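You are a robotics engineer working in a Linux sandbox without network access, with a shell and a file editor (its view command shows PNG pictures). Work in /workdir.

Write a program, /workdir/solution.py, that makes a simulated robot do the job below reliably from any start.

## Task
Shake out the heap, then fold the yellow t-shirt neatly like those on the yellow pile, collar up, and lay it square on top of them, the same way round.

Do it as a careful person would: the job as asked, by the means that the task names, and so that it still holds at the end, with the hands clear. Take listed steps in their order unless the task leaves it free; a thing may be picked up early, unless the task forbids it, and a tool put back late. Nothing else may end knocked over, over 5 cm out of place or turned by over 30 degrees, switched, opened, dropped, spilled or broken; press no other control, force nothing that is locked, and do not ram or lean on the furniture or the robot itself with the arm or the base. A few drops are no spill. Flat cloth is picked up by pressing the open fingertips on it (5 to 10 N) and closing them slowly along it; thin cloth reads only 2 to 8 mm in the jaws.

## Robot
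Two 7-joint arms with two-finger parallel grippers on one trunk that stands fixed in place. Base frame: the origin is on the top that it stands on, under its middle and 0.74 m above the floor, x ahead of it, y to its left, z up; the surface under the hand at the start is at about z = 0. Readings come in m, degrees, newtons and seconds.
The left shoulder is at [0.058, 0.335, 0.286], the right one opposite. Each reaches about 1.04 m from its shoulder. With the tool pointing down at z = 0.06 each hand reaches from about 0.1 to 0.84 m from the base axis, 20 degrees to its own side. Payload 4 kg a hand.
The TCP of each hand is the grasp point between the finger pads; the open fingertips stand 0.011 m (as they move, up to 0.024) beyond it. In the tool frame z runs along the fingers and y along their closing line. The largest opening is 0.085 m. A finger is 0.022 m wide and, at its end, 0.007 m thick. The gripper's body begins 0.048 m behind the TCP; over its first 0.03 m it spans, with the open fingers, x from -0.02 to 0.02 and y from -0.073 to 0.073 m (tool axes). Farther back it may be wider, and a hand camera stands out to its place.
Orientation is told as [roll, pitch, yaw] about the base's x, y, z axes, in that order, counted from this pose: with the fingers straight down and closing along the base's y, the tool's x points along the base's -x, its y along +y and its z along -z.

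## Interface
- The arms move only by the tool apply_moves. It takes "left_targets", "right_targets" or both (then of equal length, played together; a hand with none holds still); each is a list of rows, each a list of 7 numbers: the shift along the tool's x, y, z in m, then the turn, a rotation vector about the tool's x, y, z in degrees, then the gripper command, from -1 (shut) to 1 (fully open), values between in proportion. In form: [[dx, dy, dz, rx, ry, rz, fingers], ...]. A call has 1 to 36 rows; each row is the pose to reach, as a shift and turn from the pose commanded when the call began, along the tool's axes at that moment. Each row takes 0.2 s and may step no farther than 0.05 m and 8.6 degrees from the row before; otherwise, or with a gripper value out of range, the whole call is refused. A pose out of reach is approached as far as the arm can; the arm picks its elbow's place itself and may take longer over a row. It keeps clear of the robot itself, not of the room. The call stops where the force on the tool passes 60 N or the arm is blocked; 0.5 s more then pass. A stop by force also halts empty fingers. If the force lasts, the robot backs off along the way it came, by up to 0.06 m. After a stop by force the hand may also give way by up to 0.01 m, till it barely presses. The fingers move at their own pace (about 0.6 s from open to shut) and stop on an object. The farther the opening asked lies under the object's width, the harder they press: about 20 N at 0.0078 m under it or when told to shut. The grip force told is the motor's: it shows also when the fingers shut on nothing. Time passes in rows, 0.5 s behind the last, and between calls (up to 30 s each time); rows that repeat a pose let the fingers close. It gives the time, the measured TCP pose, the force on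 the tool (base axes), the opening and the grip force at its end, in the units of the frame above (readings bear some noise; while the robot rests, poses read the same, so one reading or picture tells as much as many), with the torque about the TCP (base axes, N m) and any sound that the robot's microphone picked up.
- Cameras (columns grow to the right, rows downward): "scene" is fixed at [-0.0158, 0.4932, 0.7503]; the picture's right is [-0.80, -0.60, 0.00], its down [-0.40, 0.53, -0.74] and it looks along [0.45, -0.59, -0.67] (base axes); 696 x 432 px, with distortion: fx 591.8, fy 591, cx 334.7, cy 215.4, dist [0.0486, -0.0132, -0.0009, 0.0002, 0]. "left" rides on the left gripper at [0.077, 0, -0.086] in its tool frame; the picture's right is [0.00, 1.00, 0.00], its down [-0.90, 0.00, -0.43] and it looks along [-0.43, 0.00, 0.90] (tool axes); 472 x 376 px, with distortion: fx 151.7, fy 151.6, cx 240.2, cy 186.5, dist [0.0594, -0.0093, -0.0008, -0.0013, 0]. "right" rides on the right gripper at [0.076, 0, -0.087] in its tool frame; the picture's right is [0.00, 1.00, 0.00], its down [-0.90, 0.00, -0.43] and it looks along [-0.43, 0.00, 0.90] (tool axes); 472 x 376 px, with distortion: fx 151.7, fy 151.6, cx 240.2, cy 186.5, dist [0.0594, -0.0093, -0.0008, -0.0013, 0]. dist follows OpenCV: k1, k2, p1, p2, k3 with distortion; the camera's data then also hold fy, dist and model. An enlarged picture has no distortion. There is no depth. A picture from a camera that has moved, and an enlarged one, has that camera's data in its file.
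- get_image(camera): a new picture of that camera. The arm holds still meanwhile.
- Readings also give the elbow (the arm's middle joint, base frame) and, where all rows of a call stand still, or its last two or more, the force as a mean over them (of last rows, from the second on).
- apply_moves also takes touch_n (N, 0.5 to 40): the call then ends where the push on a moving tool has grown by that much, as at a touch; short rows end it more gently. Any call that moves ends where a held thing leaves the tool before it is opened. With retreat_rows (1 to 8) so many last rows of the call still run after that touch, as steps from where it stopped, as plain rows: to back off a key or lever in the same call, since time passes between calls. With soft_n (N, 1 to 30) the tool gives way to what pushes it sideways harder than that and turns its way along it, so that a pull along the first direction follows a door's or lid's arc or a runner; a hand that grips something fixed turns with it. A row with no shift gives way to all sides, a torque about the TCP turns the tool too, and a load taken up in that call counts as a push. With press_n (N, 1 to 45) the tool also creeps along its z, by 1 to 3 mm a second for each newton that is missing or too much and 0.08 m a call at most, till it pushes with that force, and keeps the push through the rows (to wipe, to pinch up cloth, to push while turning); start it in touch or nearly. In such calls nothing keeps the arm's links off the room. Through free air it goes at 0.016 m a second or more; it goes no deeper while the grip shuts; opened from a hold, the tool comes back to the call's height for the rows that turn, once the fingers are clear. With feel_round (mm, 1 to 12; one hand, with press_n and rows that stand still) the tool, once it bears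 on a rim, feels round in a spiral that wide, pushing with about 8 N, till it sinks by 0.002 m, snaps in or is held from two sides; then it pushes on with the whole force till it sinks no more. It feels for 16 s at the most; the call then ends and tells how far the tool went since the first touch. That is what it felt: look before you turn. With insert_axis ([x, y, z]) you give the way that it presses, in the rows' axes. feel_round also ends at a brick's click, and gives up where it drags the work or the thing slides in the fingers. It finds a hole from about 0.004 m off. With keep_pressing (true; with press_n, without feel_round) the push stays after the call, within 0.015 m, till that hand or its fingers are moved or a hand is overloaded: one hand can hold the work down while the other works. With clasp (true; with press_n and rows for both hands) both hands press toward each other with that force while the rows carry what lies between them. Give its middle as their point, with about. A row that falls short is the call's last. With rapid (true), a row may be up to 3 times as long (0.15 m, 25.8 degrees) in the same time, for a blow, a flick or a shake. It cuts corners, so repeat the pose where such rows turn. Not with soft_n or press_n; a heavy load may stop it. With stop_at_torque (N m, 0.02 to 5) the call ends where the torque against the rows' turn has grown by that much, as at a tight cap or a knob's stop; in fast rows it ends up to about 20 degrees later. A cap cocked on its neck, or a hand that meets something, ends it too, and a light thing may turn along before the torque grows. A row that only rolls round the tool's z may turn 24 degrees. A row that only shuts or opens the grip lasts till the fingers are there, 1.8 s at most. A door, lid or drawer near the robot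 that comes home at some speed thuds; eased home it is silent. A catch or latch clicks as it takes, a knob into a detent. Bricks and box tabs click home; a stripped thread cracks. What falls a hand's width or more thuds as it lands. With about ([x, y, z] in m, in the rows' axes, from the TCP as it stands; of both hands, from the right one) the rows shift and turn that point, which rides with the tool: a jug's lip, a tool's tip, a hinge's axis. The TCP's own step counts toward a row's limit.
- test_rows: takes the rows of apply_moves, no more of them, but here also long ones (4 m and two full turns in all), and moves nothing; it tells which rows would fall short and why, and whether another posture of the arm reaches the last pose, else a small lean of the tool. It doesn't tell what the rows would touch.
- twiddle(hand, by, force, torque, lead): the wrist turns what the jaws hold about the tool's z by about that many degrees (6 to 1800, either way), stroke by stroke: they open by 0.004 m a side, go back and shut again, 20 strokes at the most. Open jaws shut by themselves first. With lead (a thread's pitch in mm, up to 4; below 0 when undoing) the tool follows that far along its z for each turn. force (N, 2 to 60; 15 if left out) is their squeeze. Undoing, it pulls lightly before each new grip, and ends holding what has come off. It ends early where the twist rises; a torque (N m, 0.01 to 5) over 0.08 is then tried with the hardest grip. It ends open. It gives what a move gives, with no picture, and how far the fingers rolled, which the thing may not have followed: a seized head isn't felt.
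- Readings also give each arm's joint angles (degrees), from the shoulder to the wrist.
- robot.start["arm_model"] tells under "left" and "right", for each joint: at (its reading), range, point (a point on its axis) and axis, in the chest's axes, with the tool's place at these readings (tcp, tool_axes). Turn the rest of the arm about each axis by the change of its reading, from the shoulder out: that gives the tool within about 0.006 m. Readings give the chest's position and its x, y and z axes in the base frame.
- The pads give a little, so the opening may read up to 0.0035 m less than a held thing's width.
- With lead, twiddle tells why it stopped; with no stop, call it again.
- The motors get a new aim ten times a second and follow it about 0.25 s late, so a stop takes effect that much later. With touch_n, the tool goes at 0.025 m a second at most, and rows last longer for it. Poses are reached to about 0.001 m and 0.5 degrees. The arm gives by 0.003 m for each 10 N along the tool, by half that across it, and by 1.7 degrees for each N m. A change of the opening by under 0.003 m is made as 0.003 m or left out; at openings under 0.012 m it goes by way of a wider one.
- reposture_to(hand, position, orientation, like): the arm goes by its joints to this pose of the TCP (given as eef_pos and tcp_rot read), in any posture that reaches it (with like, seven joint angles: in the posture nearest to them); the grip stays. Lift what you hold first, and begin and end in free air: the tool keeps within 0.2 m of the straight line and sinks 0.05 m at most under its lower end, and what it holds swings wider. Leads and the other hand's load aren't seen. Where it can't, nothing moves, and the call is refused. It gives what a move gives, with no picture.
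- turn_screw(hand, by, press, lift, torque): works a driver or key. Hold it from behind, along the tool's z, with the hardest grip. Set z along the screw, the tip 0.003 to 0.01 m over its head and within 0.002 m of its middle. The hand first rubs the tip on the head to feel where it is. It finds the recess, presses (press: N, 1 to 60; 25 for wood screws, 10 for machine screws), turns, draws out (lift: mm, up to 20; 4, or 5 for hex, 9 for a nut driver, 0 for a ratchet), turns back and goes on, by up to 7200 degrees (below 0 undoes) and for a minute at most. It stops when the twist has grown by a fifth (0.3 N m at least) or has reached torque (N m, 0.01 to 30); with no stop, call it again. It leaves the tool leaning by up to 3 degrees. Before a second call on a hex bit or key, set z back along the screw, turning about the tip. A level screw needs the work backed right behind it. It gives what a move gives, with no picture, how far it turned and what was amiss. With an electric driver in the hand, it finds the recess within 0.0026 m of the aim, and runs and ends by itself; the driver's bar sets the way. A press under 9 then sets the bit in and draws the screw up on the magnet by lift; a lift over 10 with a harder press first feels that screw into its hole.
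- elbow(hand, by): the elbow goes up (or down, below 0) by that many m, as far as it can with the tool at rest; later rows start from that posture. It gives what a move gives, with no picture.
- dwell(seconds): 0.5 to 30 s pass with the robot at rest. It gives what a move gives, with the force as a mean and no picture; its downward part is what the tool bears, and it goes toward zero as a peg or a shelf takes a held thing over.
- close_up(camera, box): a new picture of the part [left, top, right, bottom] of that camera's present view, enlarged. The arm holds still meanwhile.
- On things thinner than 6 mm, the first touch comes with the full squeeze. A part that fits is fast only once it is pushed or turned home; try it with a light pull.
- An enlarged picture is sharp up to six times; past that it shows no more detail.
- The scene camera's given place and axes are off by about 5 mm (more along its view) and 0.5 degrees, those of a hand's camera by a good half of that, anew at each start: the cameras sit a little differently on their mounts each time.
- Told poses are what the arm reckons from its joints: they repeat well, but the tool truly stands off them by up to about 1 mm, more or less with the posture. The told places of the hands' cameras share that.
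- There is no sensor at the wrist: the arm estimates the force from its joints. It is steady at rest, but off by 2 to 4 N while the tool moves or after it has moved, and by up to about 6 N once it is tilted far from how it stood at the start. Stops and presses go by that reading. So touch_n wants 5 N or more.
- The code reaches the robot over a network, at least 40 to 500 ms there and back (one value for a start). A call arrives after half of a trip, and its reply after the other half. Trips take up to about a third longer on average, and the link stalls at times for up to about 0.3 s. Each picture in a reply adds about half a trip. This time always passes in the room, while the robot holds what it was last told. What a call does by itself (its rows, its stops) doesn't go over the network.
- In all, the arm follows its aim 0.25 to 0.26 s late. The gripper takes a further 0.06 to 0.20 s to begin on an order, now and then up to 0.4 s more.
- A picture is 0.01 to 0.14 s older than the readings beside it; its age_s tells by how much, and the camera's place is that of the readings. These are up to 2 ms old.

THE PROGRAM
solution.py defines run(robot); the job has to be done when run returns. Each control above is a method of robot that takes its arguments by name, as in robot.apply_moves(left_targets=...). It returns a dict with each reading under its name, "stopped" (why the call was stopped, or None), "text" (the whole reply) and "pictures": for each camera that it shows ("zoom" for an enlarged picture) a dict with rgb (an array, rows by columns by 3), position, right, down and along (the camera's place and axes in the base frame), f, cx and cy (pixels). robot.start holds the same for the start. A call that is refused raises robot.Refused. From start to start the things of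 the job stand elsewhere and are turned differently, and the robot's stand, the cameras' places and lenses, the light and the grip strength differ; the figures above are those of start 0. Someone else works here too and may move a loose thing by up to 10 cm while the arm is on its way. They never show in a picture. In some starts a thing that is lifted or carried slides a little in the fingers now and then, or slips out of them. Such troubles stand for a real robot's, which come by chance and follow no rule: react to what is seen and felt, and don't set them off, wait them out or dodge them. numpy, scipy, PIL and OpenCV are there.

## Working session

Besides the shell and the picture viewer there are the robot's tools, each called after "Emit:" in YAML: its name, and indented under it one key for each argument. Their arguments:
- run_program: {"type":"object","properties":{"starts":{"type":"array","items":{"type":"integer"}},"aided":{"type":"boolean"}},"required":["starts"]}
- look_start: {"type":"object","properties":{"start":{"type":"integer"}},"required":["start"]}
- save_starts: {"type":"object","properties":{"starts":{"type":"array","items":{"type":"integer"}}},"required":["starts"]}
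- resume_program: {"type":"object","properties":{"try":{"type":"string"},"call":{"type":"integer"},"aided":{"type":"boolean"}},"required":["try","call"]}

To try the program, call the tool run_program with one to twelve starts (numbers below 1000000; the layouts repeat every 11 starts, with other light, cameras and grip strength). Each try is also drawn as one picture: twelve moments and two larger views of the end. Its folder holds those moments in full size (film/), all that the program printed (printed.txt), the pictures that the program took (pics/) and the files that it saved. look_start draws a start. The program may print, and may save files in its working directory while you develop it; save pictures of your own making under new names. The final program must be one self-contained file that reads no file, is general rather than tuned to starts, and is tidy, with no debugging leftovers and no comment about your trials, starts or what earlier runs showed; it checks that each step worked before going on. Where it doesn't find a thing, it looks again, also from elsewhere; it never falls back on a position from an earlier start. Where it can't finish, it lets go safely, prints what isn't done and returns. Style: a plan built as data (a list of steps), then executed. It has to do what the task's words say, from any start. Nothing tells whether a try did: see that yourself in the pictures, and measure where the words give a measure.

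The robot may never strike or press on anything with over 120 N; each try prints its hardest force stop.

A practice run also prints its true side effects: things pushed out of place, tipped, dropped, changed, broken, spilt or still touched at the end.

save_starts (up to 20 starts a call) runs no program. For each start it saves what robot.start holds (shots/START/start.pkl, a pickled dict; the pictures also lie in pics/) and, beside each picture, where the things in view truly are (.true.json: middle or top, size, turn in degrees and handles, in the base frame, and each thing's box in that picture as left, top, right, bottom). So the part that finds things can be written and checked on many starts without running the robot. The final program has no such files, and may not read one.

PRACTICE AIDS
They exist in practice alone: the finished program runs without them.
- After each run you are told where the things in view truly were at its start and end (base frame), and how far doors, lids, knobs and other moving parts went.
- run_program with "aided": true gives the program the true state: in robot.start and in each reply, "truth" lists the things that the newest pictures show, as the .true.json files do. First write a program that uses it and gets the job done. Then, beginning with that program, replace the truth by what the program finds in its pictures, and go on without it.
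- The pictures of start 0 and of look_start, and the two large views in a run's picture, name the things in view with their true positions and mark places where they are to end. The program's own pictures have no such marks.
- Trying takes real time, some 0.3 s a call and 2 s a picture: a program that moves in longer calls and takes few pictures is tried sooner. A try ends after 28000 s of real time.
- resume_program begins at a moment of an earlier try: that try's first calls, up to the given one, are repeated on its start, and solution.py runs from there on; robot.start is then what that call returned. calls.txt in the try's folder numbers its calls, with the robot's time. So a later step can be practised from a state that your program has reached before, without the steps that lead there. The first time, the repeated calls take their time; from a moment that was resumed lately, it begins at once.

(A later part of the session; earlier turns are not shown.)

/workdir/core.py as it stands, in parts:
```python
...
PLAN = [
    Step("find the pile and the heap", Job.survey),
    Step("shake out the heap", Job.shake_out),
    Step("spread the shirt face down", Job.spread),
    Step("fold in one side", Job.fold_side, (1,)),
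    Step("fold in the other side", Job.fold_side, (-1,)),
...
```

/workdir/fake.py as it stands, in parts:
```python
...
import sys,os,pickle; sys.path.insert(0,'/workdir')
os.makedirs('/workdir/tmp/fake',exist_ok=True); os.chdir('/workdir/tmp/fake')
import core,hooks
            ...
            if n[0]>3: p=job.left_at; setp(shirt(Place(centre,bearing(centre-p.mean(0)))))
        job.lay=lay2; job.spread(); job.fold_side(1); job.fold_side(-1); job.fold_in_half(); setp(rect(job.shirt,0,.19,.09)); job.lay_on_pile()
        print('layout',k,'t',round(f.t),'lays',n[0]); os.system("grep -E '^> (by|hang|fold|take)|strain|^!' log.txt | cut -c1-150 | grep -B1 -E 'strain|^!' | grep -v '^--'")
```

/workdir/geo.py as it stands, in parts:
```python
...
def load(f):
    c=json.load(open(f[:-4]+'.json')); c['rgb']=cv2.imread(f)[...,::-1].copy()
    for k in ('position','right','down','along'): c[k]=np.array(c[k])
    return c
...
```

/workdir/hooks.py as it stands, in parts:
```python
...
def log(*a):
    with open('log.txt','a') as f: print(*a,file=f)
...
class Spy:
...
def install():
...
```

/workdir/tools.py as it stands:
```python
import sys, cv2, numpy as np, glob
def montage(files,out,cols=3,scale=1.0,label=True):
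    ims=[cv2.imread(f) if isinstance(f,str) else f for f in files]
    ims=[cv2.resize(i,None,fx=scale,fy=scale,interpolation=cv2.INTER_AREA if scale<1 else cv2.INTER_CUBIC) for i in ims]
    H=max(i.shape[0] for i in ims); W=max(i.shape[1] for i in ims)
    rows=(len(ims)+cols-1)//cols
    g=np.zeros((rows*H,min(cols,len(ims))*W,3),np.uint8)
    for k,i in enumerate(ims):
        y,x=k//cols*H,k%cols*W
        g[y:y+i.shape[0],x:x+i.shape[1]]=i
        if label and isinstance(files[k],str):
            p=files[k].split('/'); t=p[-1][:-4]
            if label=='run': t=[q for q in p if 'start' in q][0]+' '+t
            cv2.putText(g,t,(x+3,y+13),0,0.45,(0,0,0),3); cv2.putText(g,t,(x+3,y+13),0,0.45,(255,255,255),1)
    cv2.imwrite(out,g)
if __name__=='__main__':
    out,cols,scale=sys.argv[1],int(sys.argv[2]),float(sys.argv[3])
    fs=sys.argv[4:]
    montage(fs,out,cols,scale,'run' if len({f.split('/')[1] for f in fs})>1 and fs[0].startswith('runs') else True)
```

```bash
cd /workdir; sed -i 's/setp(rect(job.shirt,0,.19,.09)); job.lay_on_pile()/f.poly=[rect(job.shirt,0,.19,.09),rect(job.pile,-.09,.09,.09)]; job.lay_on_pile()/' fake.py; sed -i "s#os.makedirs('/workdir/tmp/fake',exist_ok=True); os.chdir('/workdir/tmp/fake')#D='/workdir/tmp/fake'+sys.argv[1]; os.makedirs(D,exist_ok=True); os.chdir(D)#" fake.py; (python3 -u fake.py 0 7 5 3 > tmp/f0.txt 2>&1 & python3 -u fake.py 2 1 9 > tmp/f1.txt 2>&1; wait); cat tmp/f0.txt tmp/f1.txt | cut -c1-170
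```

```text
layout 0 t 206 lays 4
> take [[0.591, 0.045], [0.625, -0.081]] ([0.966, 0.258],0.054,18,0.000,0.250) (28.303,(0,1),(284.948,284.948)) 
  strain 3.4 bend+ 5 at 17 of 20 [[0.19, 0.07, 0.26, 110.35, -21.83, 13.13], [0.15, 0.19, 0.25, 122.32, -14.71, -18.82]]
layout 7 t 210 lays 4
> take [[0.45, 0.167], [0.617, -0.176]] (None,0.040,0,0.000,0.600) (4.301,(0,1),(None,None)) 
  strain 3.0 tall 162 at 7 of 12 [[0.36, 0.18, 0.15, 149.8, -9.9, -1.45], [0.47, -0.25, 0.15, 206.65, 17.11, -61.98]]
> take [[0.326, -0.01], [0.622, -0.185]] (None,0.040,0,0.000,0.600) (3.757,(0,1),(None,None)) 
  strain 3.1 tall 162 at 7 of 12 [[0.36, 0.18, 0.15, 149.93, -9.91, -1.45], [0.47, -0.25, 0.15, 205.93, 17.47, -62.9]]
layout 5 t 205 lays 4
> take [[0.572, -0.197], [0.447, 0.165]] (None,0.040,0,0.000,0.600) (3.058,(1,0),(None,None)) 
  strain 1.6 tall 162 at 7 of 12 [[0.3, 0.12, 0.15, 136.85, -10.28, -5.72], [0.52, -0.27, 0.15, 196.69, 1.39, -39.35]]
> take [[0.311, -0.074], [0.643, -0.165]] (None,0.040,0,0.000,0.600) (3.284,(0,1),(None,None)) 
  strain 1.7 tall 162 at 7 of 12 [[0.29, 0.12, 0.15, 136.9, -10.28, -5.72], [0.52, -0.27, 0.15, 196.69, 1.64, -40.11]]
layout 3 t 200 lays 4
> take [[0.541, -0.098], [0.633, -0.006]] ([0.707, -0.707],0.040,0,0.000,0.600) (4.022,(1,0),(225.000,225.000)) 
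  strain 1.5 clutter 147 at 11 of 12 [[0.38, 0.25, 0.02, 217.92, 8.06, -31.93], [0.29, 0.16, 0.02, 219.21, 14.8, -20.14]]
> take [[0.328, 0.115], [0.42, 0.207]] ([-0.707, 0.707],0.054,18,0.000,0.250) (14.129,(1,0),(225.000,225.000)) 
  strain 1.6 clutter 148 at 8 of 9 [[0.4, 0.23, 0.02, 223.75, 4.15, -20.96], [0.31, 0.13, 0.02, 220.21, 13.84, -11.37]]
  strain 1.6 trunk 47 at 10 of 12 [[0.11, 0.27, 0.25, 269.2, -25.28, 20.25], [0.02, 0.16, 0.26, 229.77, 3.46, 11.27]]
layout 2 t 217 lays 4
> take [[0.589, -0.096]] (None,0.040,0,0.000,0.600) (5.854,(1),(None)) 7 
  strain 1.6 wall 177 at 3 of 14 [[0.25, 0.38, 0.38, 181.92, -0.24, 0.88], [0.66, -0.12, 0.43, 180.93, 27.02, -19.75]]
> take [[0.315, -0.229], [0.578, -0.17]] ([0.504, -0.864],0.036,0,0.000,0.600) (39.034,(0,1),(30.262,210.262)) 
  strain 1.7 wall 177 at 12 of 13 [[0.32, -0.24, 0.01, 30.37, 2.63, 1.45], [0.59, -0.19, 0.01, 175.82, 32.45, -5.21]]
layout 1 t 223 lays 4
> take [[0.171, 0.258], [0.385, -0.061]] (None,0.040,0,0.000,0.600) (49.566,(0,1),(None,None)) 
  strain 2.5 clutter 148 at 10 of 11 [[0.17, 0.26, 0.01, 145.47, -22.37, 15.39], [0.38, -0.06, 0.01, 213.9, -4.31, -3.02]]
  strain 4.0 near 2 at 10 of 12 [[0.11, 0.25, 0.04, 117.34, 30.88, 29.42], [0.43, -0.07, 0.04, 202.3, 19.06, 24.88]]
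> take [[0.454, 0.207], [0.109, 0.21]] (None,0.040,0,0.000,0.600) (39.304,(0,1),(None,None)) 
  strain 4.0 near 2 at 10 of 12 [[0.11, 0.25, 0.04, 117.31, 30.83, 29.47], [0.43, -0.07, 0.04, 202.21, 19.09, 24.86]]
> take [[0.561, 0.196], [0.379, 0.382]] ([0.716, 0.698],0.036,0,0.000,0.600) (23.421,(1,0),(314.276,314.276)) 
  strain 2.2 clutter 148 at 12 of 13 [[0.57, 0.14, 0.01, 227.43, -22.8, 12.72], [0.38, -0.05, 0.01, 216.23, -3.67, 8.29]]
> take [[0.393, -0.038], [0.152, 0.089]] ([-0.707, -0.707],0.036,0,0.000,0.600) (23.710,(1,0),(314.976,134.976)) 
  strain 3.8 clutter 148 at 10 of 11 [[0.14, 0.08, 0.01, 126.95, -3.72, 4.6], [0.38, -0.05, 0.01, 302.52, 7.12, -11.8]]
  strain 2.7 clutter 148 at 0 of 6 [[0.16, 0.09, 0.05, 134.68, -6.28, -0.6], [0.39, -0.04, 0.02, 325.81, -11.74, -13.01]]
> take [[0.42, 0.007], [0.512, 0.099]] ([0.707, -0.707],0.040,0,0.000,0.600) (17.206,(1,0),(224.976,224.976)) 
  strain 4.5 trunk 71 at 10 of 12 [[0.27, 0.35, 0.06, 205.15, -66.22, 50.22], [0.17, 0.25, 0.06, 200.63, 5.09, -20.52]]
> take [[0.204, 0.224], [0.296, 0.316]] ([-0.707, 0.707],0.054,18,0.000,0.250) (19.065,(1,0),(224.976,224.976)) 
  strain 1.9 clutter 105 at 6 of 7 [[0.28, 0.33, 0.02, 224.74, -3.69, -28.46], [0.18, 0.24, 0.02, 208.92, -3.09, -19.34]]
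layout 9 t 222 lays 4
> take [[0.157, 0.258], [0.372, -0.058]] (None,0.040,0,0.000,0.600) (44.789,(0,1),(None,None)) 
  strain 4.0 near 2 at 9 of 12 [[0.13, 0.28, 0.07, 132.34, 33.96, 35.99], [0.44, -0.04, 0.07, 207.87, 23.96, 0.7]]
> take [[0.439, 0.207], [0.096, 0.209]] (None,0.040,0,0.000,0.600) (27.618,(0,1),(None,None)) 
  strain 4.0 near 2 at 9 of 12 [[0.13, 0.28, 0.07, 132.16, 33.87, 36.07], [0.44, -0.04, 0.07, 207.37, 24.27, 0.58]]
> take [[0.524, 0.125], [0.557, 0.251]] ([0.967, -0.254],0.040,0,0.000,0.600) (29.086,(1,0),(255.292,255.292)) 
  strain 2.9 clutter 107 at 11 of 12 [[0.21, 0.34, 0.02, 233.18, 19.59, -51.98], [0.17, 0.22, 0.02, 259.82, 23.29, 12.77]]
> take [[0.226, 0.203], [0.259, 0.329]] ([-0.967, 0.254],0.054,18,0.000,0.250) (44.937,(1,0),(255.292,255.292)) 
  strain 4.4 trunk 75 at 10 of 12 [[0.06, 0.59, 0.26, 261.38, 31.07, -13.22], [0.05, 0.46, 0.25, 251.73, 83.86, 44.69]]
  strain 5.4 trunk 70 at 2 of 6 [[0.14, 0.59, 0.15, 262.63, 3.52, 2.35], [0.12, 0.46, 0.15, 260.71, 30.95, 15.28]]
```

```bash
cd /workdir; cp solution.py old_survey.py; cat > solution.py <<'E'
import sys; sys.path.insert(0,'/workdir')
import core, hooks, traceback
hooks.install()
def run(robot):
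    try: core.run(hooks.Spy(robot))
    except Exception: hooks.log(traceback.format_exc()); print('CRASH')
E
```

```text
(no output)
```

Emit:
run_program:
  starts: [44,45,46,47,48,49,50,51,52,53,54]
  aided: true

```text
start 44: the program ran to its end; ended at 152 s after 53 calls; force stops 0; side effects: none; picture: runs/017_start44/film.png
truly, at the start (base frame, m): yellow t-shirt middle [0.273, -0.249, 0.03], its own corners (two of the hem, then the upper outer ends) [[0.254, -0.194, 0.002], [0.32, -0.184, 0.002], [0.353, -0.245, 0.002], [0.246, -0.274, 0.001]], the middle of its top edge [0.325, -0.247, 0.038], 21% lying open; steel collar middle [0.348, -0.42, 0.006], turned -94.0 degrees; folded yellow t-shirt middle [0.256, 0.16, 0.03], turned -82.0 degrees; moistener leaflet middle [0.572, -0.545, 0.133], turned -90.0 degrees; folded yellow t-shirt middle [0.249, 0.167, 0.01], turned -85.0 degrees; moistener foot middle [0.238, -0.42, 0.008], turned -90.0 degrees; felt wick middle [0.383, -0.55, 0.009], turned -90.0 degrees; white roller middle [0.307, -0.55, 0.022], turned 1.0 degrees; roller chock middle [0.308, -0.55, 0.006], turned -90.0 degrees
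truly, at the end (base frame, m): yellow t-shirt middle [0.348, -0.104, 0.007], its own corners (two of the hem, then the upper outer ends) [[0.358, 0.114, 0.013], [0.558, -0.06, 0.008], [0.446, -0.314, 0.013], [0.185, -0.008, 0.009]], the middle of its top edge [0.353, -0.12, 0.006], 70% lying open; folded yellow t-shirt middle [0.256, 0.16, 0.03], turned -82.0 degrees; folded yellow t-shirt middle [0.249, 0.167, 0.01], turned -85.0 degrees
Not done: spread the shirt face down (a hand fell short).

start 45: the program ran to its end; ended at 222 s after 85 calls; force stops 0; side effects: none; picture: runs/017_start45/film.png
truly, at the start (base frame, m): yellow t-shirt middle [0.273, 0.051, 0.03], its own corners (two of the hem, then the upper outer ends) [[0.254, 0.106, 0.002], [0.32, 0.116, 0.002], [0.353, 0.055, 0.002], [0.246, 0.026, 0.001]], the middle of its top edge [0.325, 0.053, 0.038], 21% lying open; folded yellow t-shirt middle [0.244, 0.489, 0.03], turned -119.0 degrees; steel collar middle [0.348, -0.12, 0.006], turned -94.0 degrees; folded yellow t-shirt middle [0.236, 0.497, 0.01], turned -122.0 degrees; moistener leaflet middle [0.572, -0.245, 0.133], turned -90.0 degrees; moistener foot middle [0.238, -0.12, 0.008], turned -90.0 degrees; felt wick middle [0.383, -0.25, 0.009], turned -90.0 degrees; white roller middle [0.306, -0.25, 0.022], turned 1.0 degrees
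truly, at the end (base frame, m): yellow t-shirt middle [0.378, 0.158, 0.004], its own corners (two of the hem, then the upper outer ends) [[0.15, 0.071, 0.007], [0.385, -0.063, 0.008], [0.607, 0.134, 0.003], [0.306, 0.279, 0.001]], the middle of its top edge [0.456, 0.307, 0.007], 92% lying open; steel collar middle [0.346, -0.123, 0.006], turned -97.0 degrees; moistener foot middle [0.238, -0.12, 0.008], turned -90.0 degrees; felt wick middle [0.383, -0.25, 0.009], turned -90.0 degrees; white roller middle [0.306, -0.25, 0.022], turned 1.0 degrees; moistener leaflet middle [0.572, -0.245, 0.133], turned -90.0 degrees; roller chock middle [0.308, -0.25, 0.006], turned -90.0 degrees; blue well middle [0.223, -0.25, 0.026], turned -87.0 degrees; blue cloth middle [0.309, -0.412, 0.027], its own corners [[0.264, -0.399, 0.005], [0.306, -0.516, 0.006], [0.268, -0.431, 0.049], [0.284, -0.315, 0.014]], 22% lying open; green tray middle [0.322, -0.432, 0.011], turned -98.0 degrees; folded yellow t-shirt middle [0.244, 0.489, 0.03], turned -119.0 degrees; folded yellow t-shirt middle [0.236, 0.497, 0.01], turned -122.0 degrees
Not done: spread the shirt face down (a hand holds no cloth).

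start 46: the program ran to its end; ended at 67 s after 30 calls; force stops 0; side effects: none; picture: runs/017_start46/film.png
truly, at the start (base frame, m): yellow t-shirt middle [-0.108, -0.232, 0.035], its own corners (two of the hem, then the upper outer ends) [[-0.156, -0.31, 0.015], [-0.088, -0.26, 0.002], [-0.008, -0.234, 0.001], [-0.2, -0.197, 0.004]], the middle of its top edge [-0.077, -0.143, 0.004], 22% lying open
truly, at the end (base frame, m): yellow t-shirt middle [0.397, 0.165, 0.018], its own corners (two of the hem, then the upper outer ends) [[0.418, 0.069, 0.002], [0.378, 0.06, 0.035], [0.474, 0.147, 0.029], [0.469, 0.108, 0.001]], the middle of its top edge [0.473, 0.189, 0.006], 32% lying open; folded yellow t-shirt middle [0.14, 0.105, 0.03], turned -149.0 degrees; folded yellow t-shirt middle [0.139, 0.114, 0.01], turned -152.0 degrees; cap plate middle [0.251, 0.499, 0.005], turned -49.0 degrees; cap plate middle [0.209, 0.541, 0.005], turned -41.0 degrees; guide fence middle [0.322, 0.569, 0.008], turned -40.0 degrees; guide fence middle [0.279, 0.612, 0.008], turned -50.0 degrees; rubber buffer middle [0.103, 0.562, 0.005], turned -45.0 degrees; large thumb nut middle [0.156, 0.601, 0.007], turned 135.0 degrees
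Not done: spread the shirt face down (a hand fell short).

start 47: the program ran to its end; ended at 109 s after 39 calls; force stops 0; side effects: none; picture: runs/017_start47/film.png
truly, at the start (base frame, m): yellow t-shirt middle [-0.097, -0.229, 0.03], its own corners (two of the hem, then the upper outer ends) [[-0.124, -0.281, 0.002], [-0.177, -0.242, 0.002], [-0.156, -0.176, 0.002], [-0.061, -0.231, 0.001]], the middle of its top edge [-0.135, -0.194, 0.038], 20% lying open
truly, at the end (base frame, m): yellow t-shirt middle [0.486, 0.073, 0.013], its own corners (two of the hem, then the upper outer ends) [[0.501, 0.011, 0.035], [0.536, -0.073, 0.002], [0.635, -0.004, 0.009], [0.323, 0.236, 0.018]], the middle of its top edge [0.513, 0.133, 0.008], 43% lying open; folded yellow t-shirt middle [0.159, 0.14, 0.03], turned -129.0 degrees; folded yellow t-shirt middle [0.159, 0.148, 0.01], turned -132.0 degrees; cap plate middle [0.251, 0.499, 0.005], turned -49.0 degrees; cap plate middle [0.209, 0.541, 0.005], turned -41.0 degrees; guide fence middle [0.322, 0.569, 0.008], turned -40.0 degrees; guide fence middle [0.279, 0.612, 0.008], turned -50.0 degrees; rubber buffer middle [0.103, 0.562, 0.005], turned -45.0 degrees; large thumb nut middle [0.156, 0.601, 0.007], turned 135.0 degrees; hand wheel middle [0.219, 0.672, 0.013], turned 135.0 degrees
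Not done: spread the shirt face down (a hand fell short).

start 48: the program ran to its end; ended at 75 s after 30 calls; force stops 0; side effects: none; picture: runs/017_start48/film.png
truly, at the start (base frame, m): yellow t-shirt middle [0.288, -0.241, 0.035], its own corners (two of the hem, then the upper outer ends) [[0.309, -0.33, 0.015], [0.322, -0.246, 0.002], [0.36, -0.171, 0.001], [0.198, -0.28, 0.004]], the middle of its top edge [0.247, -0.155, 0.004], 22% lying open; folded yellow t-shirt middle [0.172, 0.154, 0.03], turned -87.0 degrees; steel collar middle [0.348, -0.42, 0.006], turned -94.0 degrees; folded yellow t-shirt middle [0.166, 0.158, 0.01], turned -89.0 degrees; moistener foot middle [0.238, -0.42, 0.008], turned -90.0 degrees
truly, at the end (base frame, m): yellow t-shirt middle [0.445, 0.122, 0.018], its own corners (two of the hem, then the upper outer ends) [[0.566, 0.157, 0.014], [0.472, 0.168, 0.001], [0.482, 0.059, 0.001], [0.471, -0.026, 0.004]], the middle of its top edge [0.41, -0.004, 0.002], 29% lying open; folded yellow t-shirt middle [0.172, 0.154, 0.03], turned -87.0 degrees; folded yellow t-shirt middle [0.166, 0.158, 0.01], turned -89.0 degrees
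Not done: spread the shirt face down (a hand fell short).

start 49: the program ran to its end; ended at 361 s after 130 calls; force stops 0; side effects: none; picture: runs/017_start49/film.png
truly, at the start (base frame, m): yellow t-shirt middle [0.278, -0.239, 0.035], its own corners (two of the hem, then the upper outer ends) [[0.257, -0.15, 0.015], [0.244, -0.234, 0.002], [0.206, -0.309, 0.001], [0.368, -0.2, 0.004]], the middle of its top edge [0.319, -0.325, 0.004], 22% lying open; folded yellow t-shirt middle [0.232, 0.144, 0.03], turned -112.0 degrees; folded yellow t-shirt middle [0.224, 0.15, 0.01], turned -115.0 degrees; steel collar middle [0.348, -0.42, 0.006], turned -94.0 degrees; moistener leaflet middle [0.571, -0.545, 0.133], turned -90.0 degrees; moistener foot middle [0.238, -0.42, 0.008], turned -90.0 degrees
truly, at the end (base frame, m): yellow t-shirt middle [0.52, -0.029, 0.01], its own corners (two of the hem, then the upper outer ends) [[0.448, 0.186, 0.004], [0.351, -0.009, 0.003], [0.544, -0.046, 0.034], [0.409, -0.076, 0.004]], the middle of its top edge [0.612, -0.158, 0.002], 48% lying open; folded yellow t-shirt middle [0.226, 0.14, 0.03], turned -114.0 degrees; folded yellow t-shirt middle [0.223, 0.149, 0.01], turned -115.0 degrees; moistener leaflet middle [0.571, -0.545, 0.133], turned -90.0 degrees
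Not done: spread the shirt face down (the shirt did not come open).

start 50: the program ran to its end; ended at 127 s after 48 calls; force stops 0; side effects: none; picture: runs/017_start50/film.png
truly, at the start (base frame, m): yellow t-shirt middle [0.243, -0.181, 0.03], its own corners (two of the hem, then the upper outer ends) [[0.262, -0.237, 0.002], [0.196, -0.246, 0.002], [0.163, -0.185, 0.002], [0.27, -0.156, 0.001]], the middle of its top edge [0.191, -0.183, 0.038], 20% lying open; folded yellow t-shirt middle [0.312, 0.201, 0.03], turned -78.0 degrees; folded yellow t-shirt middle [0.305, 0.208, 0.01], turned -81.0 degrees; steel collar middle [0.298, -0.37, 0.006], turned -94.0 degrees; moistener leaflet middle [0.521, -0.495, 0.133], turned -90.0 degrees
truly, at the end (base frame, m): yellow t-shirt middle [0.388, 0.122, 0.018], its own corners (two of the hem, then the upper outer ends) [[0.384, 0.29, 0.067], [0.196, 0.153, 0.03], [0.313, -0.091, 0.01], [0.5, 0.164, 0.001]], the middle of its top edge [0.517, 0.012, 0.002], 79% lying open; folded yellow t-shirt middle [0.294, 0.212, 0.03], turned -71.0 degrees; folded yellow t-shirt middle [0.301, 0.21, 0.01], turned -78.0 degrees
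Not done: spread the shirt face down (a hand fell short).

start 51: the program ran to its end; ended at 165 s after 64 calls; force stops 0; side effects: none; picture: runs/017_start51/film.png
truly, at the start (base frame, m): yellow t-shirt middle [0.243, -0.181, 0.03], its own corners (two of the hem, then the upper outer ends) [[0.262, -0.237, 0.002], [0.196, -0.246, 0.002], [0.163, -0.185, 0.002], [0.27, -0.156, 0.001]], the middle of its top edge [0.191, -0.183, 0.038], 20% lying open; folded yellow t-shirt middle [0.373, 0.265, 0.03], turned -59.0 degrees; folded yellow t-shirt middle [0.364, 0.265, 0.01], turned -62.0 degrees; steel collar middle [0.298, -0.37, 0.006], turned -94.0 degrees
truly, at the end (base frame, m): yellow t-shirt middle [0.311, -0.077, 0.006], its own corners (two of the hem, then the upper outer ends) [[0.386, 0.14, 0.003], [0.52, -0.087, 0.002], [0.347, -0.301, 0.008], [0.134, 0.056, 0.023]], the middle of its top edge [0.312, -0.085, 0.006], 71% lying open; folded yellow t-shirt middle [0.373, 0.265, 0.03], turned -59.0 degrees; folded yellow t-shirt middle [0.364, 0.265, 0.01], turned -62.0 degrees; steel collar middle [0.298, -0.37, 0.006], turned -94.0 degrees; moistener leaflet middle [0.521, -0.495, 0.133], turned -90.0 degrees
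Not done: spread the shirt face down (a hand fell short).

start 52: the program ran to its end; ended at 99 s after 42 calls; force stops 0; side effects: none; picture: runs/017_start52/film.png
truly, at the start (base frame, m): yellow t-shirt middle [0.223, -0.199, 0.03], its own corners (two of the hem, then the upper outer ends) [[0.204, -0.144, 0.002], [0.27, -0.134, 0.002], [0.302, -0.195, 0.002], [0.196, -0.224, 0.001]], the middle of its top edge [0.275, -0.197, 0.038], 21% lying open; folded yellow t-shirt middle [0.315, 0.254, 0.03], turned -70.0 degrees; folded yellow t-shirt middle [0.307, 0.26, 0.01], turned -73.0 degrees
truly, at the end (base frame, m): yellow t-shirt middle [0.518, 0.039, 0.011], its own corners (two of the hem, then the upper outer ends) [[0.52, -0.01, 0.03], [0.524, -0.139, 0.01], [0.665, -0.104, 0.014], [0.451, 0.227, 0.037]], the middle of its top edge [0.498, 0.037, 0.006], 46% lying open; folded yellow t-shirt middle [0.315, 0.254, 0.03], turned -70.0 degrees; folded yellow t-shirt middle [0.307, 0.26, 0.01], turned -73.0 degrees
Not done: spread the shirt face down (a hand fell short).

start 53: the program ran to its end; ended at 132 s after 49 calls; force stops 0; side effects: none; picture: runs/017_start53/film.png
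truly, at the start (base frame, m): yellow t-shirt middle [0.288, 0.059, 0.035], its own corners (two of the hem, then the upper outer ends) [[0.309, -0.03, 0.015], [0.322, 0.054, 0.002], [0.36, 0.129, 0.001], [0.198, 0.02, 0.004]], the middle of its top edge [0.247, 0.145, 0.004], 22% lying open; steel collar middle [0.348, -0.12, 0.006], turned -94.0 degrees; moistener foot middle [0.238, -0.12, 0.008], turned -90.0 degrees; folded yellow t-shirt middle [0.176, 0.514, 0.03], turned -96.0 degrees; folded yellow t-shirt middle [0.17, 0.519, 0.01], turned -99.0 degrees; moistener leaflet middle [0.572, -0.245, 0.133], turned -90.0 degrees; white roller middle [0.307, -0.25, 0.022], turned 1.0 degrees; felt wick middle [0.383, -0.25, 0.009], turned -90.0 degrees; roller chock middle [0.308, -0.25, 0.006], turned -90.0 degrees
truly, at the end (base frame, m): yellow t-shirt middle [0.325, 0.147, 0.01], its own corners (two of the hem, then the upper outer ends) [[0.164, 0.31, 0.003], [0.256, 0.146, 0.002], [0.457, 0.04, 0.026], [0.349, 0.305, 0.001]], the middle of its top edge [0.452, 0.094, 0.002], 47% lying open; steel collar middle [0.348, -0.12, 0.006], turned -94.0 degrees; moistener leaflet middle [0.572, -0.245, 0.133], turned -90.0 degrees; moistener foot middle [0.238, -0.12, 0.008], turned -90.0 degrees; felt wick middle [0.383, -0.25, 0.009], turned -90.0 degrees; white roller middle [0.307, -0.25, 0.022], turned 1.0 degrees; folded yellow t-shirt middle [0.176, 0.514, 0.03], turned -96.0 degrees; roller chock middle [0.308, -0.25, 0.006], turned -90.0 degrees; folded yellow t-shirt middle [0.17, 0.519, 0.01], turned -99.0 degrees; blue well middle [0.223, -0.25, 0.026], turned -87.0 degrees; blue cloth middle [0.303, -0.414, 0.029], its own corners [[0.263,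 -0.399, 0.005], [0.307, -0.514, 0.007], [0.25, -0.428, 0.044], [0.272, -0.323, 0.016]], 20% lying open
Not done: spread the shirt face down (a hand fell short).

start 54: the program ran to its end; ended at 294 s after 99 calls; force stops 1, the hardest at 60 N; side effects: none; picture: runs/017_start54/film.png
truly, at the start (base frame, m): yellow t-shirt middle [0.228, -0.189, 0.035], its own corners (two of the hem, then the upper outer ends) [[0.207, -0.1, 0.015], [0.194, -0.184, 0.002], [0.156, -0.259, 0.001], [0.318, -0.15, 0.004]], the middle of its top edge [0.269, -0.275, 0.004], 22% lying open; folded yellow t-shirt middle [0.361, 0.22, 0.03], turned -83.0 degrees; folded yellow t-shirt middle [0.354, 0.227, 0.01], turned -85.0 degrees; steel collar middle [0.298, -0.37, 0.006], turned -94.0 degrees
truly, at the end (base frame, m): yellow t-shirt middle [0.35, 0.188, 0.028], its own corners (two of the hem, then the upper outer ends) [[0.37, 0.18, 0.022], [0.52, 0.359, 0.002], [0.359, 0.131, 0.022], [0.252, 0.015, 0.013]], the middle of its top edge [0.251, 0.133, 0.006], 46% lying open; folded yellow t-shirt middle [0.312, 0.278, 0.03], turned -82.0 degrees; folded yellow t-shirt middle [0.338, 0.253, 0.01], turned -88.0 degrees; steel collar middle [0.298, -0.37, 0.006], turned -94.0 degrees; moistener foot middle [0.188, -0.37, 0.008], turned -90.0 degrees
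Not done: spread the shirt face down (a move was stopped: stopped in row 14 (left hand): the force on the tool passed its limit at 60 N (the readings are from after the stop); the commanded pose is now the measured one).
```

```bash
cd /workdir; cat > strip.py <<'E'
"""strip.py RUN [maxcols] [scale] [starts...] : one row of annotated looks per start"""
import sys,glob,cv2,numpy as np
run=sys.argv[1]; cols=int(sys.argv[2]); sc=float(sys.argv[3]); first=int(sys.argv[4]); ds=sorted(glob.glob(f'runs/{run}_start*'))
if len(sys.argv)>5: ds=[d for d in ds if d.split('start')[1] in sys.argv[5:]]
ims=[]
for d in ds:
    fs=sorted(glob.glob(d+'/v*.png')); ims+=[cv2.imread(f) for f in (fs[first:] if first<0 else fs[first-1:])]
from tools import montage
montage(ims,'tmp/m.png',cols,sc)
E
python3 strip.py 017 8 0.65 3; for d in runs/017_*; do echo $d; grep -B3 -m1 '^!' $d/log.txt | cut -c1-260; done
```

```text
runs/017_start44
> by_tips O([0.374, -0.086],0.0792,True) ([0.547, -0.046],[0.157, -0.042]) 
> take [[0.536, -0.054], [0.171, -0.04]] (None,0.040,0,0.000,0.600) (17.707,(1,0),(None,None)) 
  #52 apply 15  t148.8 (4s)  l [0.194,0.073,0.222] F[1,1,0] w0.0404 J[58,4,-4,120,0,56,-9] e0.71 | r [0.488,-0.059,0.236] F[-2,0,0] w0.0404 J[-119,-40,-122,78,-34,80,23] e0.60 |
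! follow Trouble('a hand fell short')
runs/017_start45
  #82 apply 21  t214.3 (3s)  l [0.178,0.073,0.168] F[0,1,0] w0.0369 J[74,10,13,125,-6,48,-24] e0.70 | r [0.385,-0.084,0.163] F[2,0,1] w0.0363 J[-114,-32,-131,103,-28,60,134] e0.64 |
  #83 apply 4  t215.9 (2s)  l [0.175,0.064,0.029] F[-1,1,-1] w0.0369 J[68,33,6,130,-15,24,-14] e0.64 | r [0.397,-0.071,0.032] F[3,-2,9] w0.0363 J[-129,-45,-147,105,-40,49,161] e0.58 |
  #84 apply 11 {'press_n': 7} t218.8 (10s)  l [0.18,0.073,0.026] F[-2,-1,7] w0.0033 J[66,33,5,132,-15,22,-13] e0.64 | r [0.401,-0.062,0.029] F[2,-1,0] w0.0 J[-129,-46,-148,104,-41,49,160] e0.57 |
! check_hold Trouble('a hand holds no cloth')
runs/017_start46
  #28 apply 8  t64.6 (15s)  l [0.25,0.378,0.404] F[1,-1,-1] w0.0851 J[16,-18,18,102,7,95,-1] e0.69 | r [0.322,0.227,0.086] F[0,0,0] w0.0304 J[79,68,5,40,22,90,-17] e0.45 |
> look [0.482, 0.062] 0.290 0.005 P([0.142, 0.102],-59) 
  #29 apply 17  t65.5 (3s)  l [0.25,0.378,0.404] F[1,-1,-1] w0.0851 J[16,-18,18,102,6,95,-1] e0.69 | r [0.322,0.227,0.087] F[0,1,0] w0.0304 J[79,68,5,40,22,90,-16] e0.45 |
! follow Trouble('a hand fell short')
runs/017_start47
  #37 apply 8  t106.2 (16s)  l [0.25,0.381,0.405] F[0,-2,1] w0.0851 J[3,-17,11,102,4,95,6] e0.69 | r [0.322,0.242,0.097] F[-1,2,0] w0.0304 J[84,71,26,33,4,93,-8] e0.42 |
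> look [0.482, 0.077] 0.290 0.005 P([0.156, 0.144],-40) 
  #38 apply 17  t107.2 (2s)  l [0.25,0.38,0.405] F[-1,0,3] w0.0851 J[2,-17,10,102,4,94,4] e0.69 | r [0.322,0.242,0.096] F[0,1,-1] w0.0304 J[84,71,26,33,4,93,-8] e0.42 |
! follow Trouble('a hand fell short')
runs/017_start48
  #28 apply 8  t67.1 (14s)  l [0.251,0.379,0.404] F[0,0,0] w0.0851 J[-42,-17,-18,101,-4,95,20] e0.69 | r [0.382,0.215,0.091] F[1,0,0] w0.0304 J[63,74,-35,31,56,101,-21] e0.41 |
> look [0.494, 0.015] 0.290 0.005 P([0.176, 0.157],4) 
  #29 apply 12  t71.8 (5s)  l [0.251,0.379,0.404] F[0,0,0] w0.0851 J[69,-33,37,104,21,102,-34] e0.64 | r [0.382,0.215,0.091] F[1,0,0] w0.0304 J[63,74,-35,31,56,101,-21] e0.41 |
! follow Trouble('a hand fell short')
runs/017_start49
runs/017_start50
  #46 apply 5 {'rapid': True} t120.2 (14s)  l [0.468,0.21,0.4] F[-2,-2,0] w0.0035 J[-10,20,-41,70,13,96,-9] e0.68 | r [0.292,0.037,0.4] F[2,1,-1] w0.0073 J[30,20,-43,71,14,92,-13] e0.68 |
  strain 3.2 clutter 102 at 11 of 12 [[0.37, 0.3, 0.01, 172.9, 12.06, -35.59], [0.2, 0.13, 0.01, 249.61, 31.35, -13.41]]
  #47 apply 18  t124.5 (39s)  l [0.373,0.319,0.038] F[5,4,17] w0.0035 J[-70,58,-51,134,21,12,19] e0.51 | r [0.188,0.139,0.047] F[-7,-10,31] w0.0048 J[81,56,-22,86,51,73,-59] e0.53 |
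! follow Trouble('a hand fell short')
runs/017_start51
< next_lay (43.137,(1,0),P([0.38, -0.055],45),True)
> take [[0.502, -0.099], [0.366, 0.124]] ([0.825, 0.565],0.036,0,0.000,0.600) (7.303,(1,0),(124.404,124.404)) 
  #63 apply 17  t162.9 (3s)  l [0.344,0.203,0.223] F[2,-2,-1] w0.0364 J[4,8,-23,116,4,58,10] e0.70 | r [0.455,-0.091,0.252] F[1,-3,-1] w0.0356 J[-113,-70,-63,86,110,-117,-175] e0.43 |
! follow Trouble('a hand fell short')
runs/017_start52
> take [[0.672, -0.089], [0.455, 0.251]] (None,0.040,0,0.000,0.600) (10.921,(0,1),(None,None)) 
  strain 5.8 apart 27 at 12 of 13 [[0.67, -0.09, 0.01, 118.95, 4.21, 1.01], [0.45, 0.25, 0.01, 216.89, 6.2, -2.47]]
  #41 apply 33  t97.2 (7s)  l [0.47,0.164,0.254] F[0,1,0] w0.04 J[-16,20,-49,101,19,56,-28] e0.68 | r [0.4,0.09,0.314] F[-1,1,0] w0.0405 J[46,26,-23,77,28,72,-43] e0.66 |
! follow Trouble('a hand fell short')
runs/017_start53
  #47 apply 5 {'rapid': True} t122.8 (26s)  l [0.182,0.306,0.402] F[3,1,0] w0.0035 J[63,-31,19,108,10,102,-26] e0.65 | r [0.487,0.004,0.4] F[-2,2,-1] w0.0048 J[44,34,15,42,-8,104,8] e0.63 |
  strain 4.0 near 2 at 10 of 12 [[0.12, 0.24, 0.04, 120.35, 32.71, 27.72], [0.42, -0.06, 0.04, 210.73, 16.42, 26.47]]
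  #48 apply 30  t129.7 (62s)  l [0.144,0.264,0.094] F[2,1,0] w0.0032 J[97,55,-28,139,38,63,-124] e0.53 | r [0.446,-0.025,0.101] F[-1,3,1] w0.0048 J[64,33,23,112,5,23,-19] e0.64 |
! follow Trouble('a hand fell short')
runs/017_start54
> by_tips O([0.274, 0.196],0.0241,True) ([0.26, 0.014],[0.364, 0.376]) 
> take [[0.264, 0.03], [0.36, 0.361]] (None,0.040,0,0.000,0.600) (90.041,(1,0),(None,None)) 
  #98 apply 14  t290.8 (6s) ['stops so far: 1, the hardest at 60 N', 'stopped in row 14 (left hand): the force on the tool passed its limit at 60 N (the readings are from after the stop); the commanded pose is now the measured one'] l [0.361,0.361,0.062] F[0,0
! follow Trouble('a move was stopped: stopped in row 14 (left hand): the force on the tool passed its limit at 60 N (the readings are from after the stop); the commanded pose is now the measured one')
```

View /workdir/tmp/m.png

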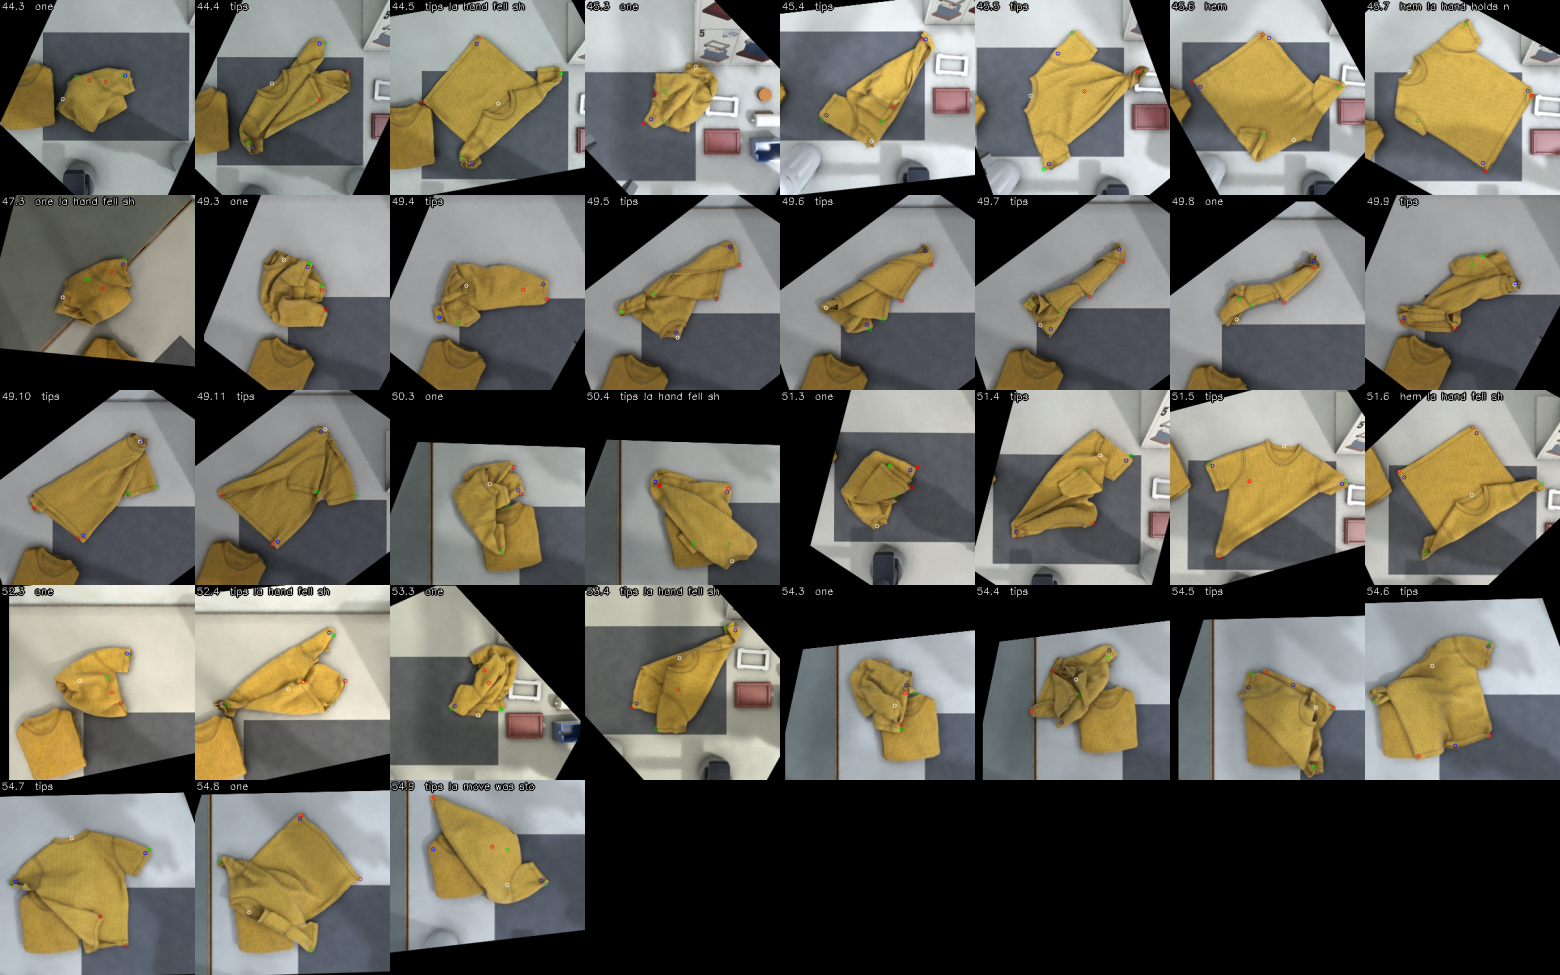

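```bash
cd /workdir; tail -3 runs/017_start48/calls.txt | cut -c1-400; tail -12 runs/017_start48/log.txt | cut -c1-240; python3 - <<'E'
import pickle
s=pickle.load(open('/workdir/shots/0/start.pkl','rb')); print(s['arm_model']['right'])
E
cat t_arm.py | head -40
```

```text
28 67.1 s apply_moves
29 71.8 s apply_moves
30 74.8 s apply_moves
> take [[0.279, -0.243]] (None,0.055,0,0.033,0.600) (0.332,(1),(None)) 0 
  #23 apply 7  t35.0 (18s)  l [0.251,0.38,0.404] F[1,0,-1] w0.0851 J[-41,-17,-17,101,-4,95,24] e0.69 | r [0.282,-0.243,0.064] F[-1,0,0] w0.0551 J[-3,28,-32,136,31,29,-32] e0.66 |
  #24 apply 7  t52.0 (134s)  l [0.251,0.38,0.404] F[1,0,-1] w0.0851 J[-41,-17,-17,101,-5,95,24] e0.69 | r [0.282,-0.243,0.064] F[-1,-1,0] w0.0069 J[-3,28,-32,136,31,29,-32] e0.66 |
< take [[0.28, -0.244]]
  #25 apply 17  t56.9 (37s)  l [0.252,0.379,0.404] F[0,1,0] w0.0851 J[-42,-17,-18,101,-4,94,22] e0.69 | r [0.458,-0.008,0.474] F[-1,-1,0] w0.0063 J[19,33,-54,40,31,109,-14] e0.64 |
  #26 apply 7 {'rapid': True} t60.8 (25s)  l [0.252,0.379,0.404] F[1,1,0] w0.0851 J[-42,-17,-18,101,-4,94,22] e0.69 | r [0.459,-0.008,0.474] F[0,-2,1] w0.0069 J[19,33,-54,40,31,109,-14] e0.64 |
  #27 apply 18  t65.1 (33s)  l [0.251,0.379,0.404] F[0,0,0] w0.0851 J[-42,-17,-18,101,-4,95,20] e0.69 | r [0.381,0.207,0.034] F[0,-1,1] w0.0063 J[62,76,-36,37,57,95,-26] e0.39 |
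  #28 apply 8  t67.1 (14s)  l [0.251,0.379,0.404] F[0,0,0] w0.0851 J[-42,-17,-18,101,-4,95,20] e0.69 | r [0.382,0.215,0.091] F[1,0,0] w0.0304 J[63,74,-35,31,56,101,-21] e0.41 |
> look [0.494, 0.015] 0.290 0.005 P([0.176, 0.157],4) 
  #29 apply 12  t71.8 (5s)  l [0.251,0.379,0.404] F[0,0,0] w0.0851 J[69,-33,37,104,21,102,-34] e0.64 | r [0.382,0.215,0.091] F[1,0,0] w0.0304 J[63,74,-35,31,56,101,-21] e0.41 |
! follow Trouble('a hand fell short')
  #30 apply 8  t74.8 (2s)  l [0.25,0.379,0.42] F[0,2,-2] w0.03 J[69,-32,37,101,20,104,-33] e0.64 | r [0.391,0.211,0.104] F[1,0,-1] w0.0304 J[70,70,1,31,24,95,-11] e0.43 |
{'at': [-1.11, 20.98, -36.91, 93.32, 13.25, 70.16, 141.37], 'range': [[-175.0, 175.0], [-126.0, 126.0], [-175.0, 175.0], [2.0, 145.0], [-175.0, 175.0], [-117.0, 117.0], [-175.0, 175.0]], 'point': [[0.06, -0.33, -0.1283], [0.0599, -0.3354, 0.0], [0.1351, -0.3432, 0.1965], [0.2069, -0.3395, 0.3943], [0.3569, -0.2123, 0.3248], [0.4347, -0.1502, 0.2888], [0.4346, -0.1502, 0.1213]], 'axis': [[0.0, 0.0, 1.0], [0.0194, 0.9998, 0.0], [-0.358, 0.007, -0.9337], [-0.5451, 0.8103, 0.2151], [-0.736, -0.5854, 0.3399], [-0.6226, 0.7825, -0.0005], [0.0001, 0.0007, 1.0]], 'slides': [False, False, False, False, False, False, False], 'tcp': [0.4346, -0.1503, -0.0207], 'tool_axes': [[-1.0, 0.0021, 0.0001], [0.0021, 1.0, -0.0007], [-0.0001, -0.0007, -1.0]]}
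import core, pickle, numpy as np, time, re
from core import *
import dev2
class Fake:
    def __init__(s,k): s.start=pickle.load(open(f'shots/{k}/start.pkl','rb'))
for k in (0,1,2,9):
    a=Arms(Fake(k)); p=a.poses(); b,r,bend,tw=posture(p)
    print(np.round(p,3).tolist(),np.round(bend),np.round(tw),[a.reading[h+'_joint angles'][5:] for h in HANDS])
q=vec(0.3,0.1,0.2,130,20,-35); print(abs(tool_axes(q).T-dev2.frame(q[3],q[4:6])).max())
from scipy.spatial.transform import Rotation as Rot
a=Arms(Fake(0)); R=dev2.frame(q[3],q[4:6])@np.diag([-1,1,-1.]); a.reading['left_tcp_rot']=Rot.from_matrix(R).as_euler('xyz',degrees=True); print(a.poses()[0])
# model against logged joints
for pose,J in (((0.245,0.266,0.265,301,0,0),(83,-93)),((0.373,0.264,0.31,180,20,0),(65,-48))):
    P=np.array([pose,(0.471,0.247,0.056,121,4,14)],float); b,r,bend,tw=posture(P); print(r,bend,tw,J,'right 54,-98',b[:,14])
a=Arms(Fake(2)); t=time.time()
path=a.plan([{h:aim(PARKED[h,:2],0.42,a.poses()[h,3],VIEWING) for h in (0,1)},{h:aim(PARKED[h,:2],0.42,180,VIEWING,(25,0)) for h in (0,1)}])
print(time.time()-t); print(np.round(path.reshape(-1,12),2))
```

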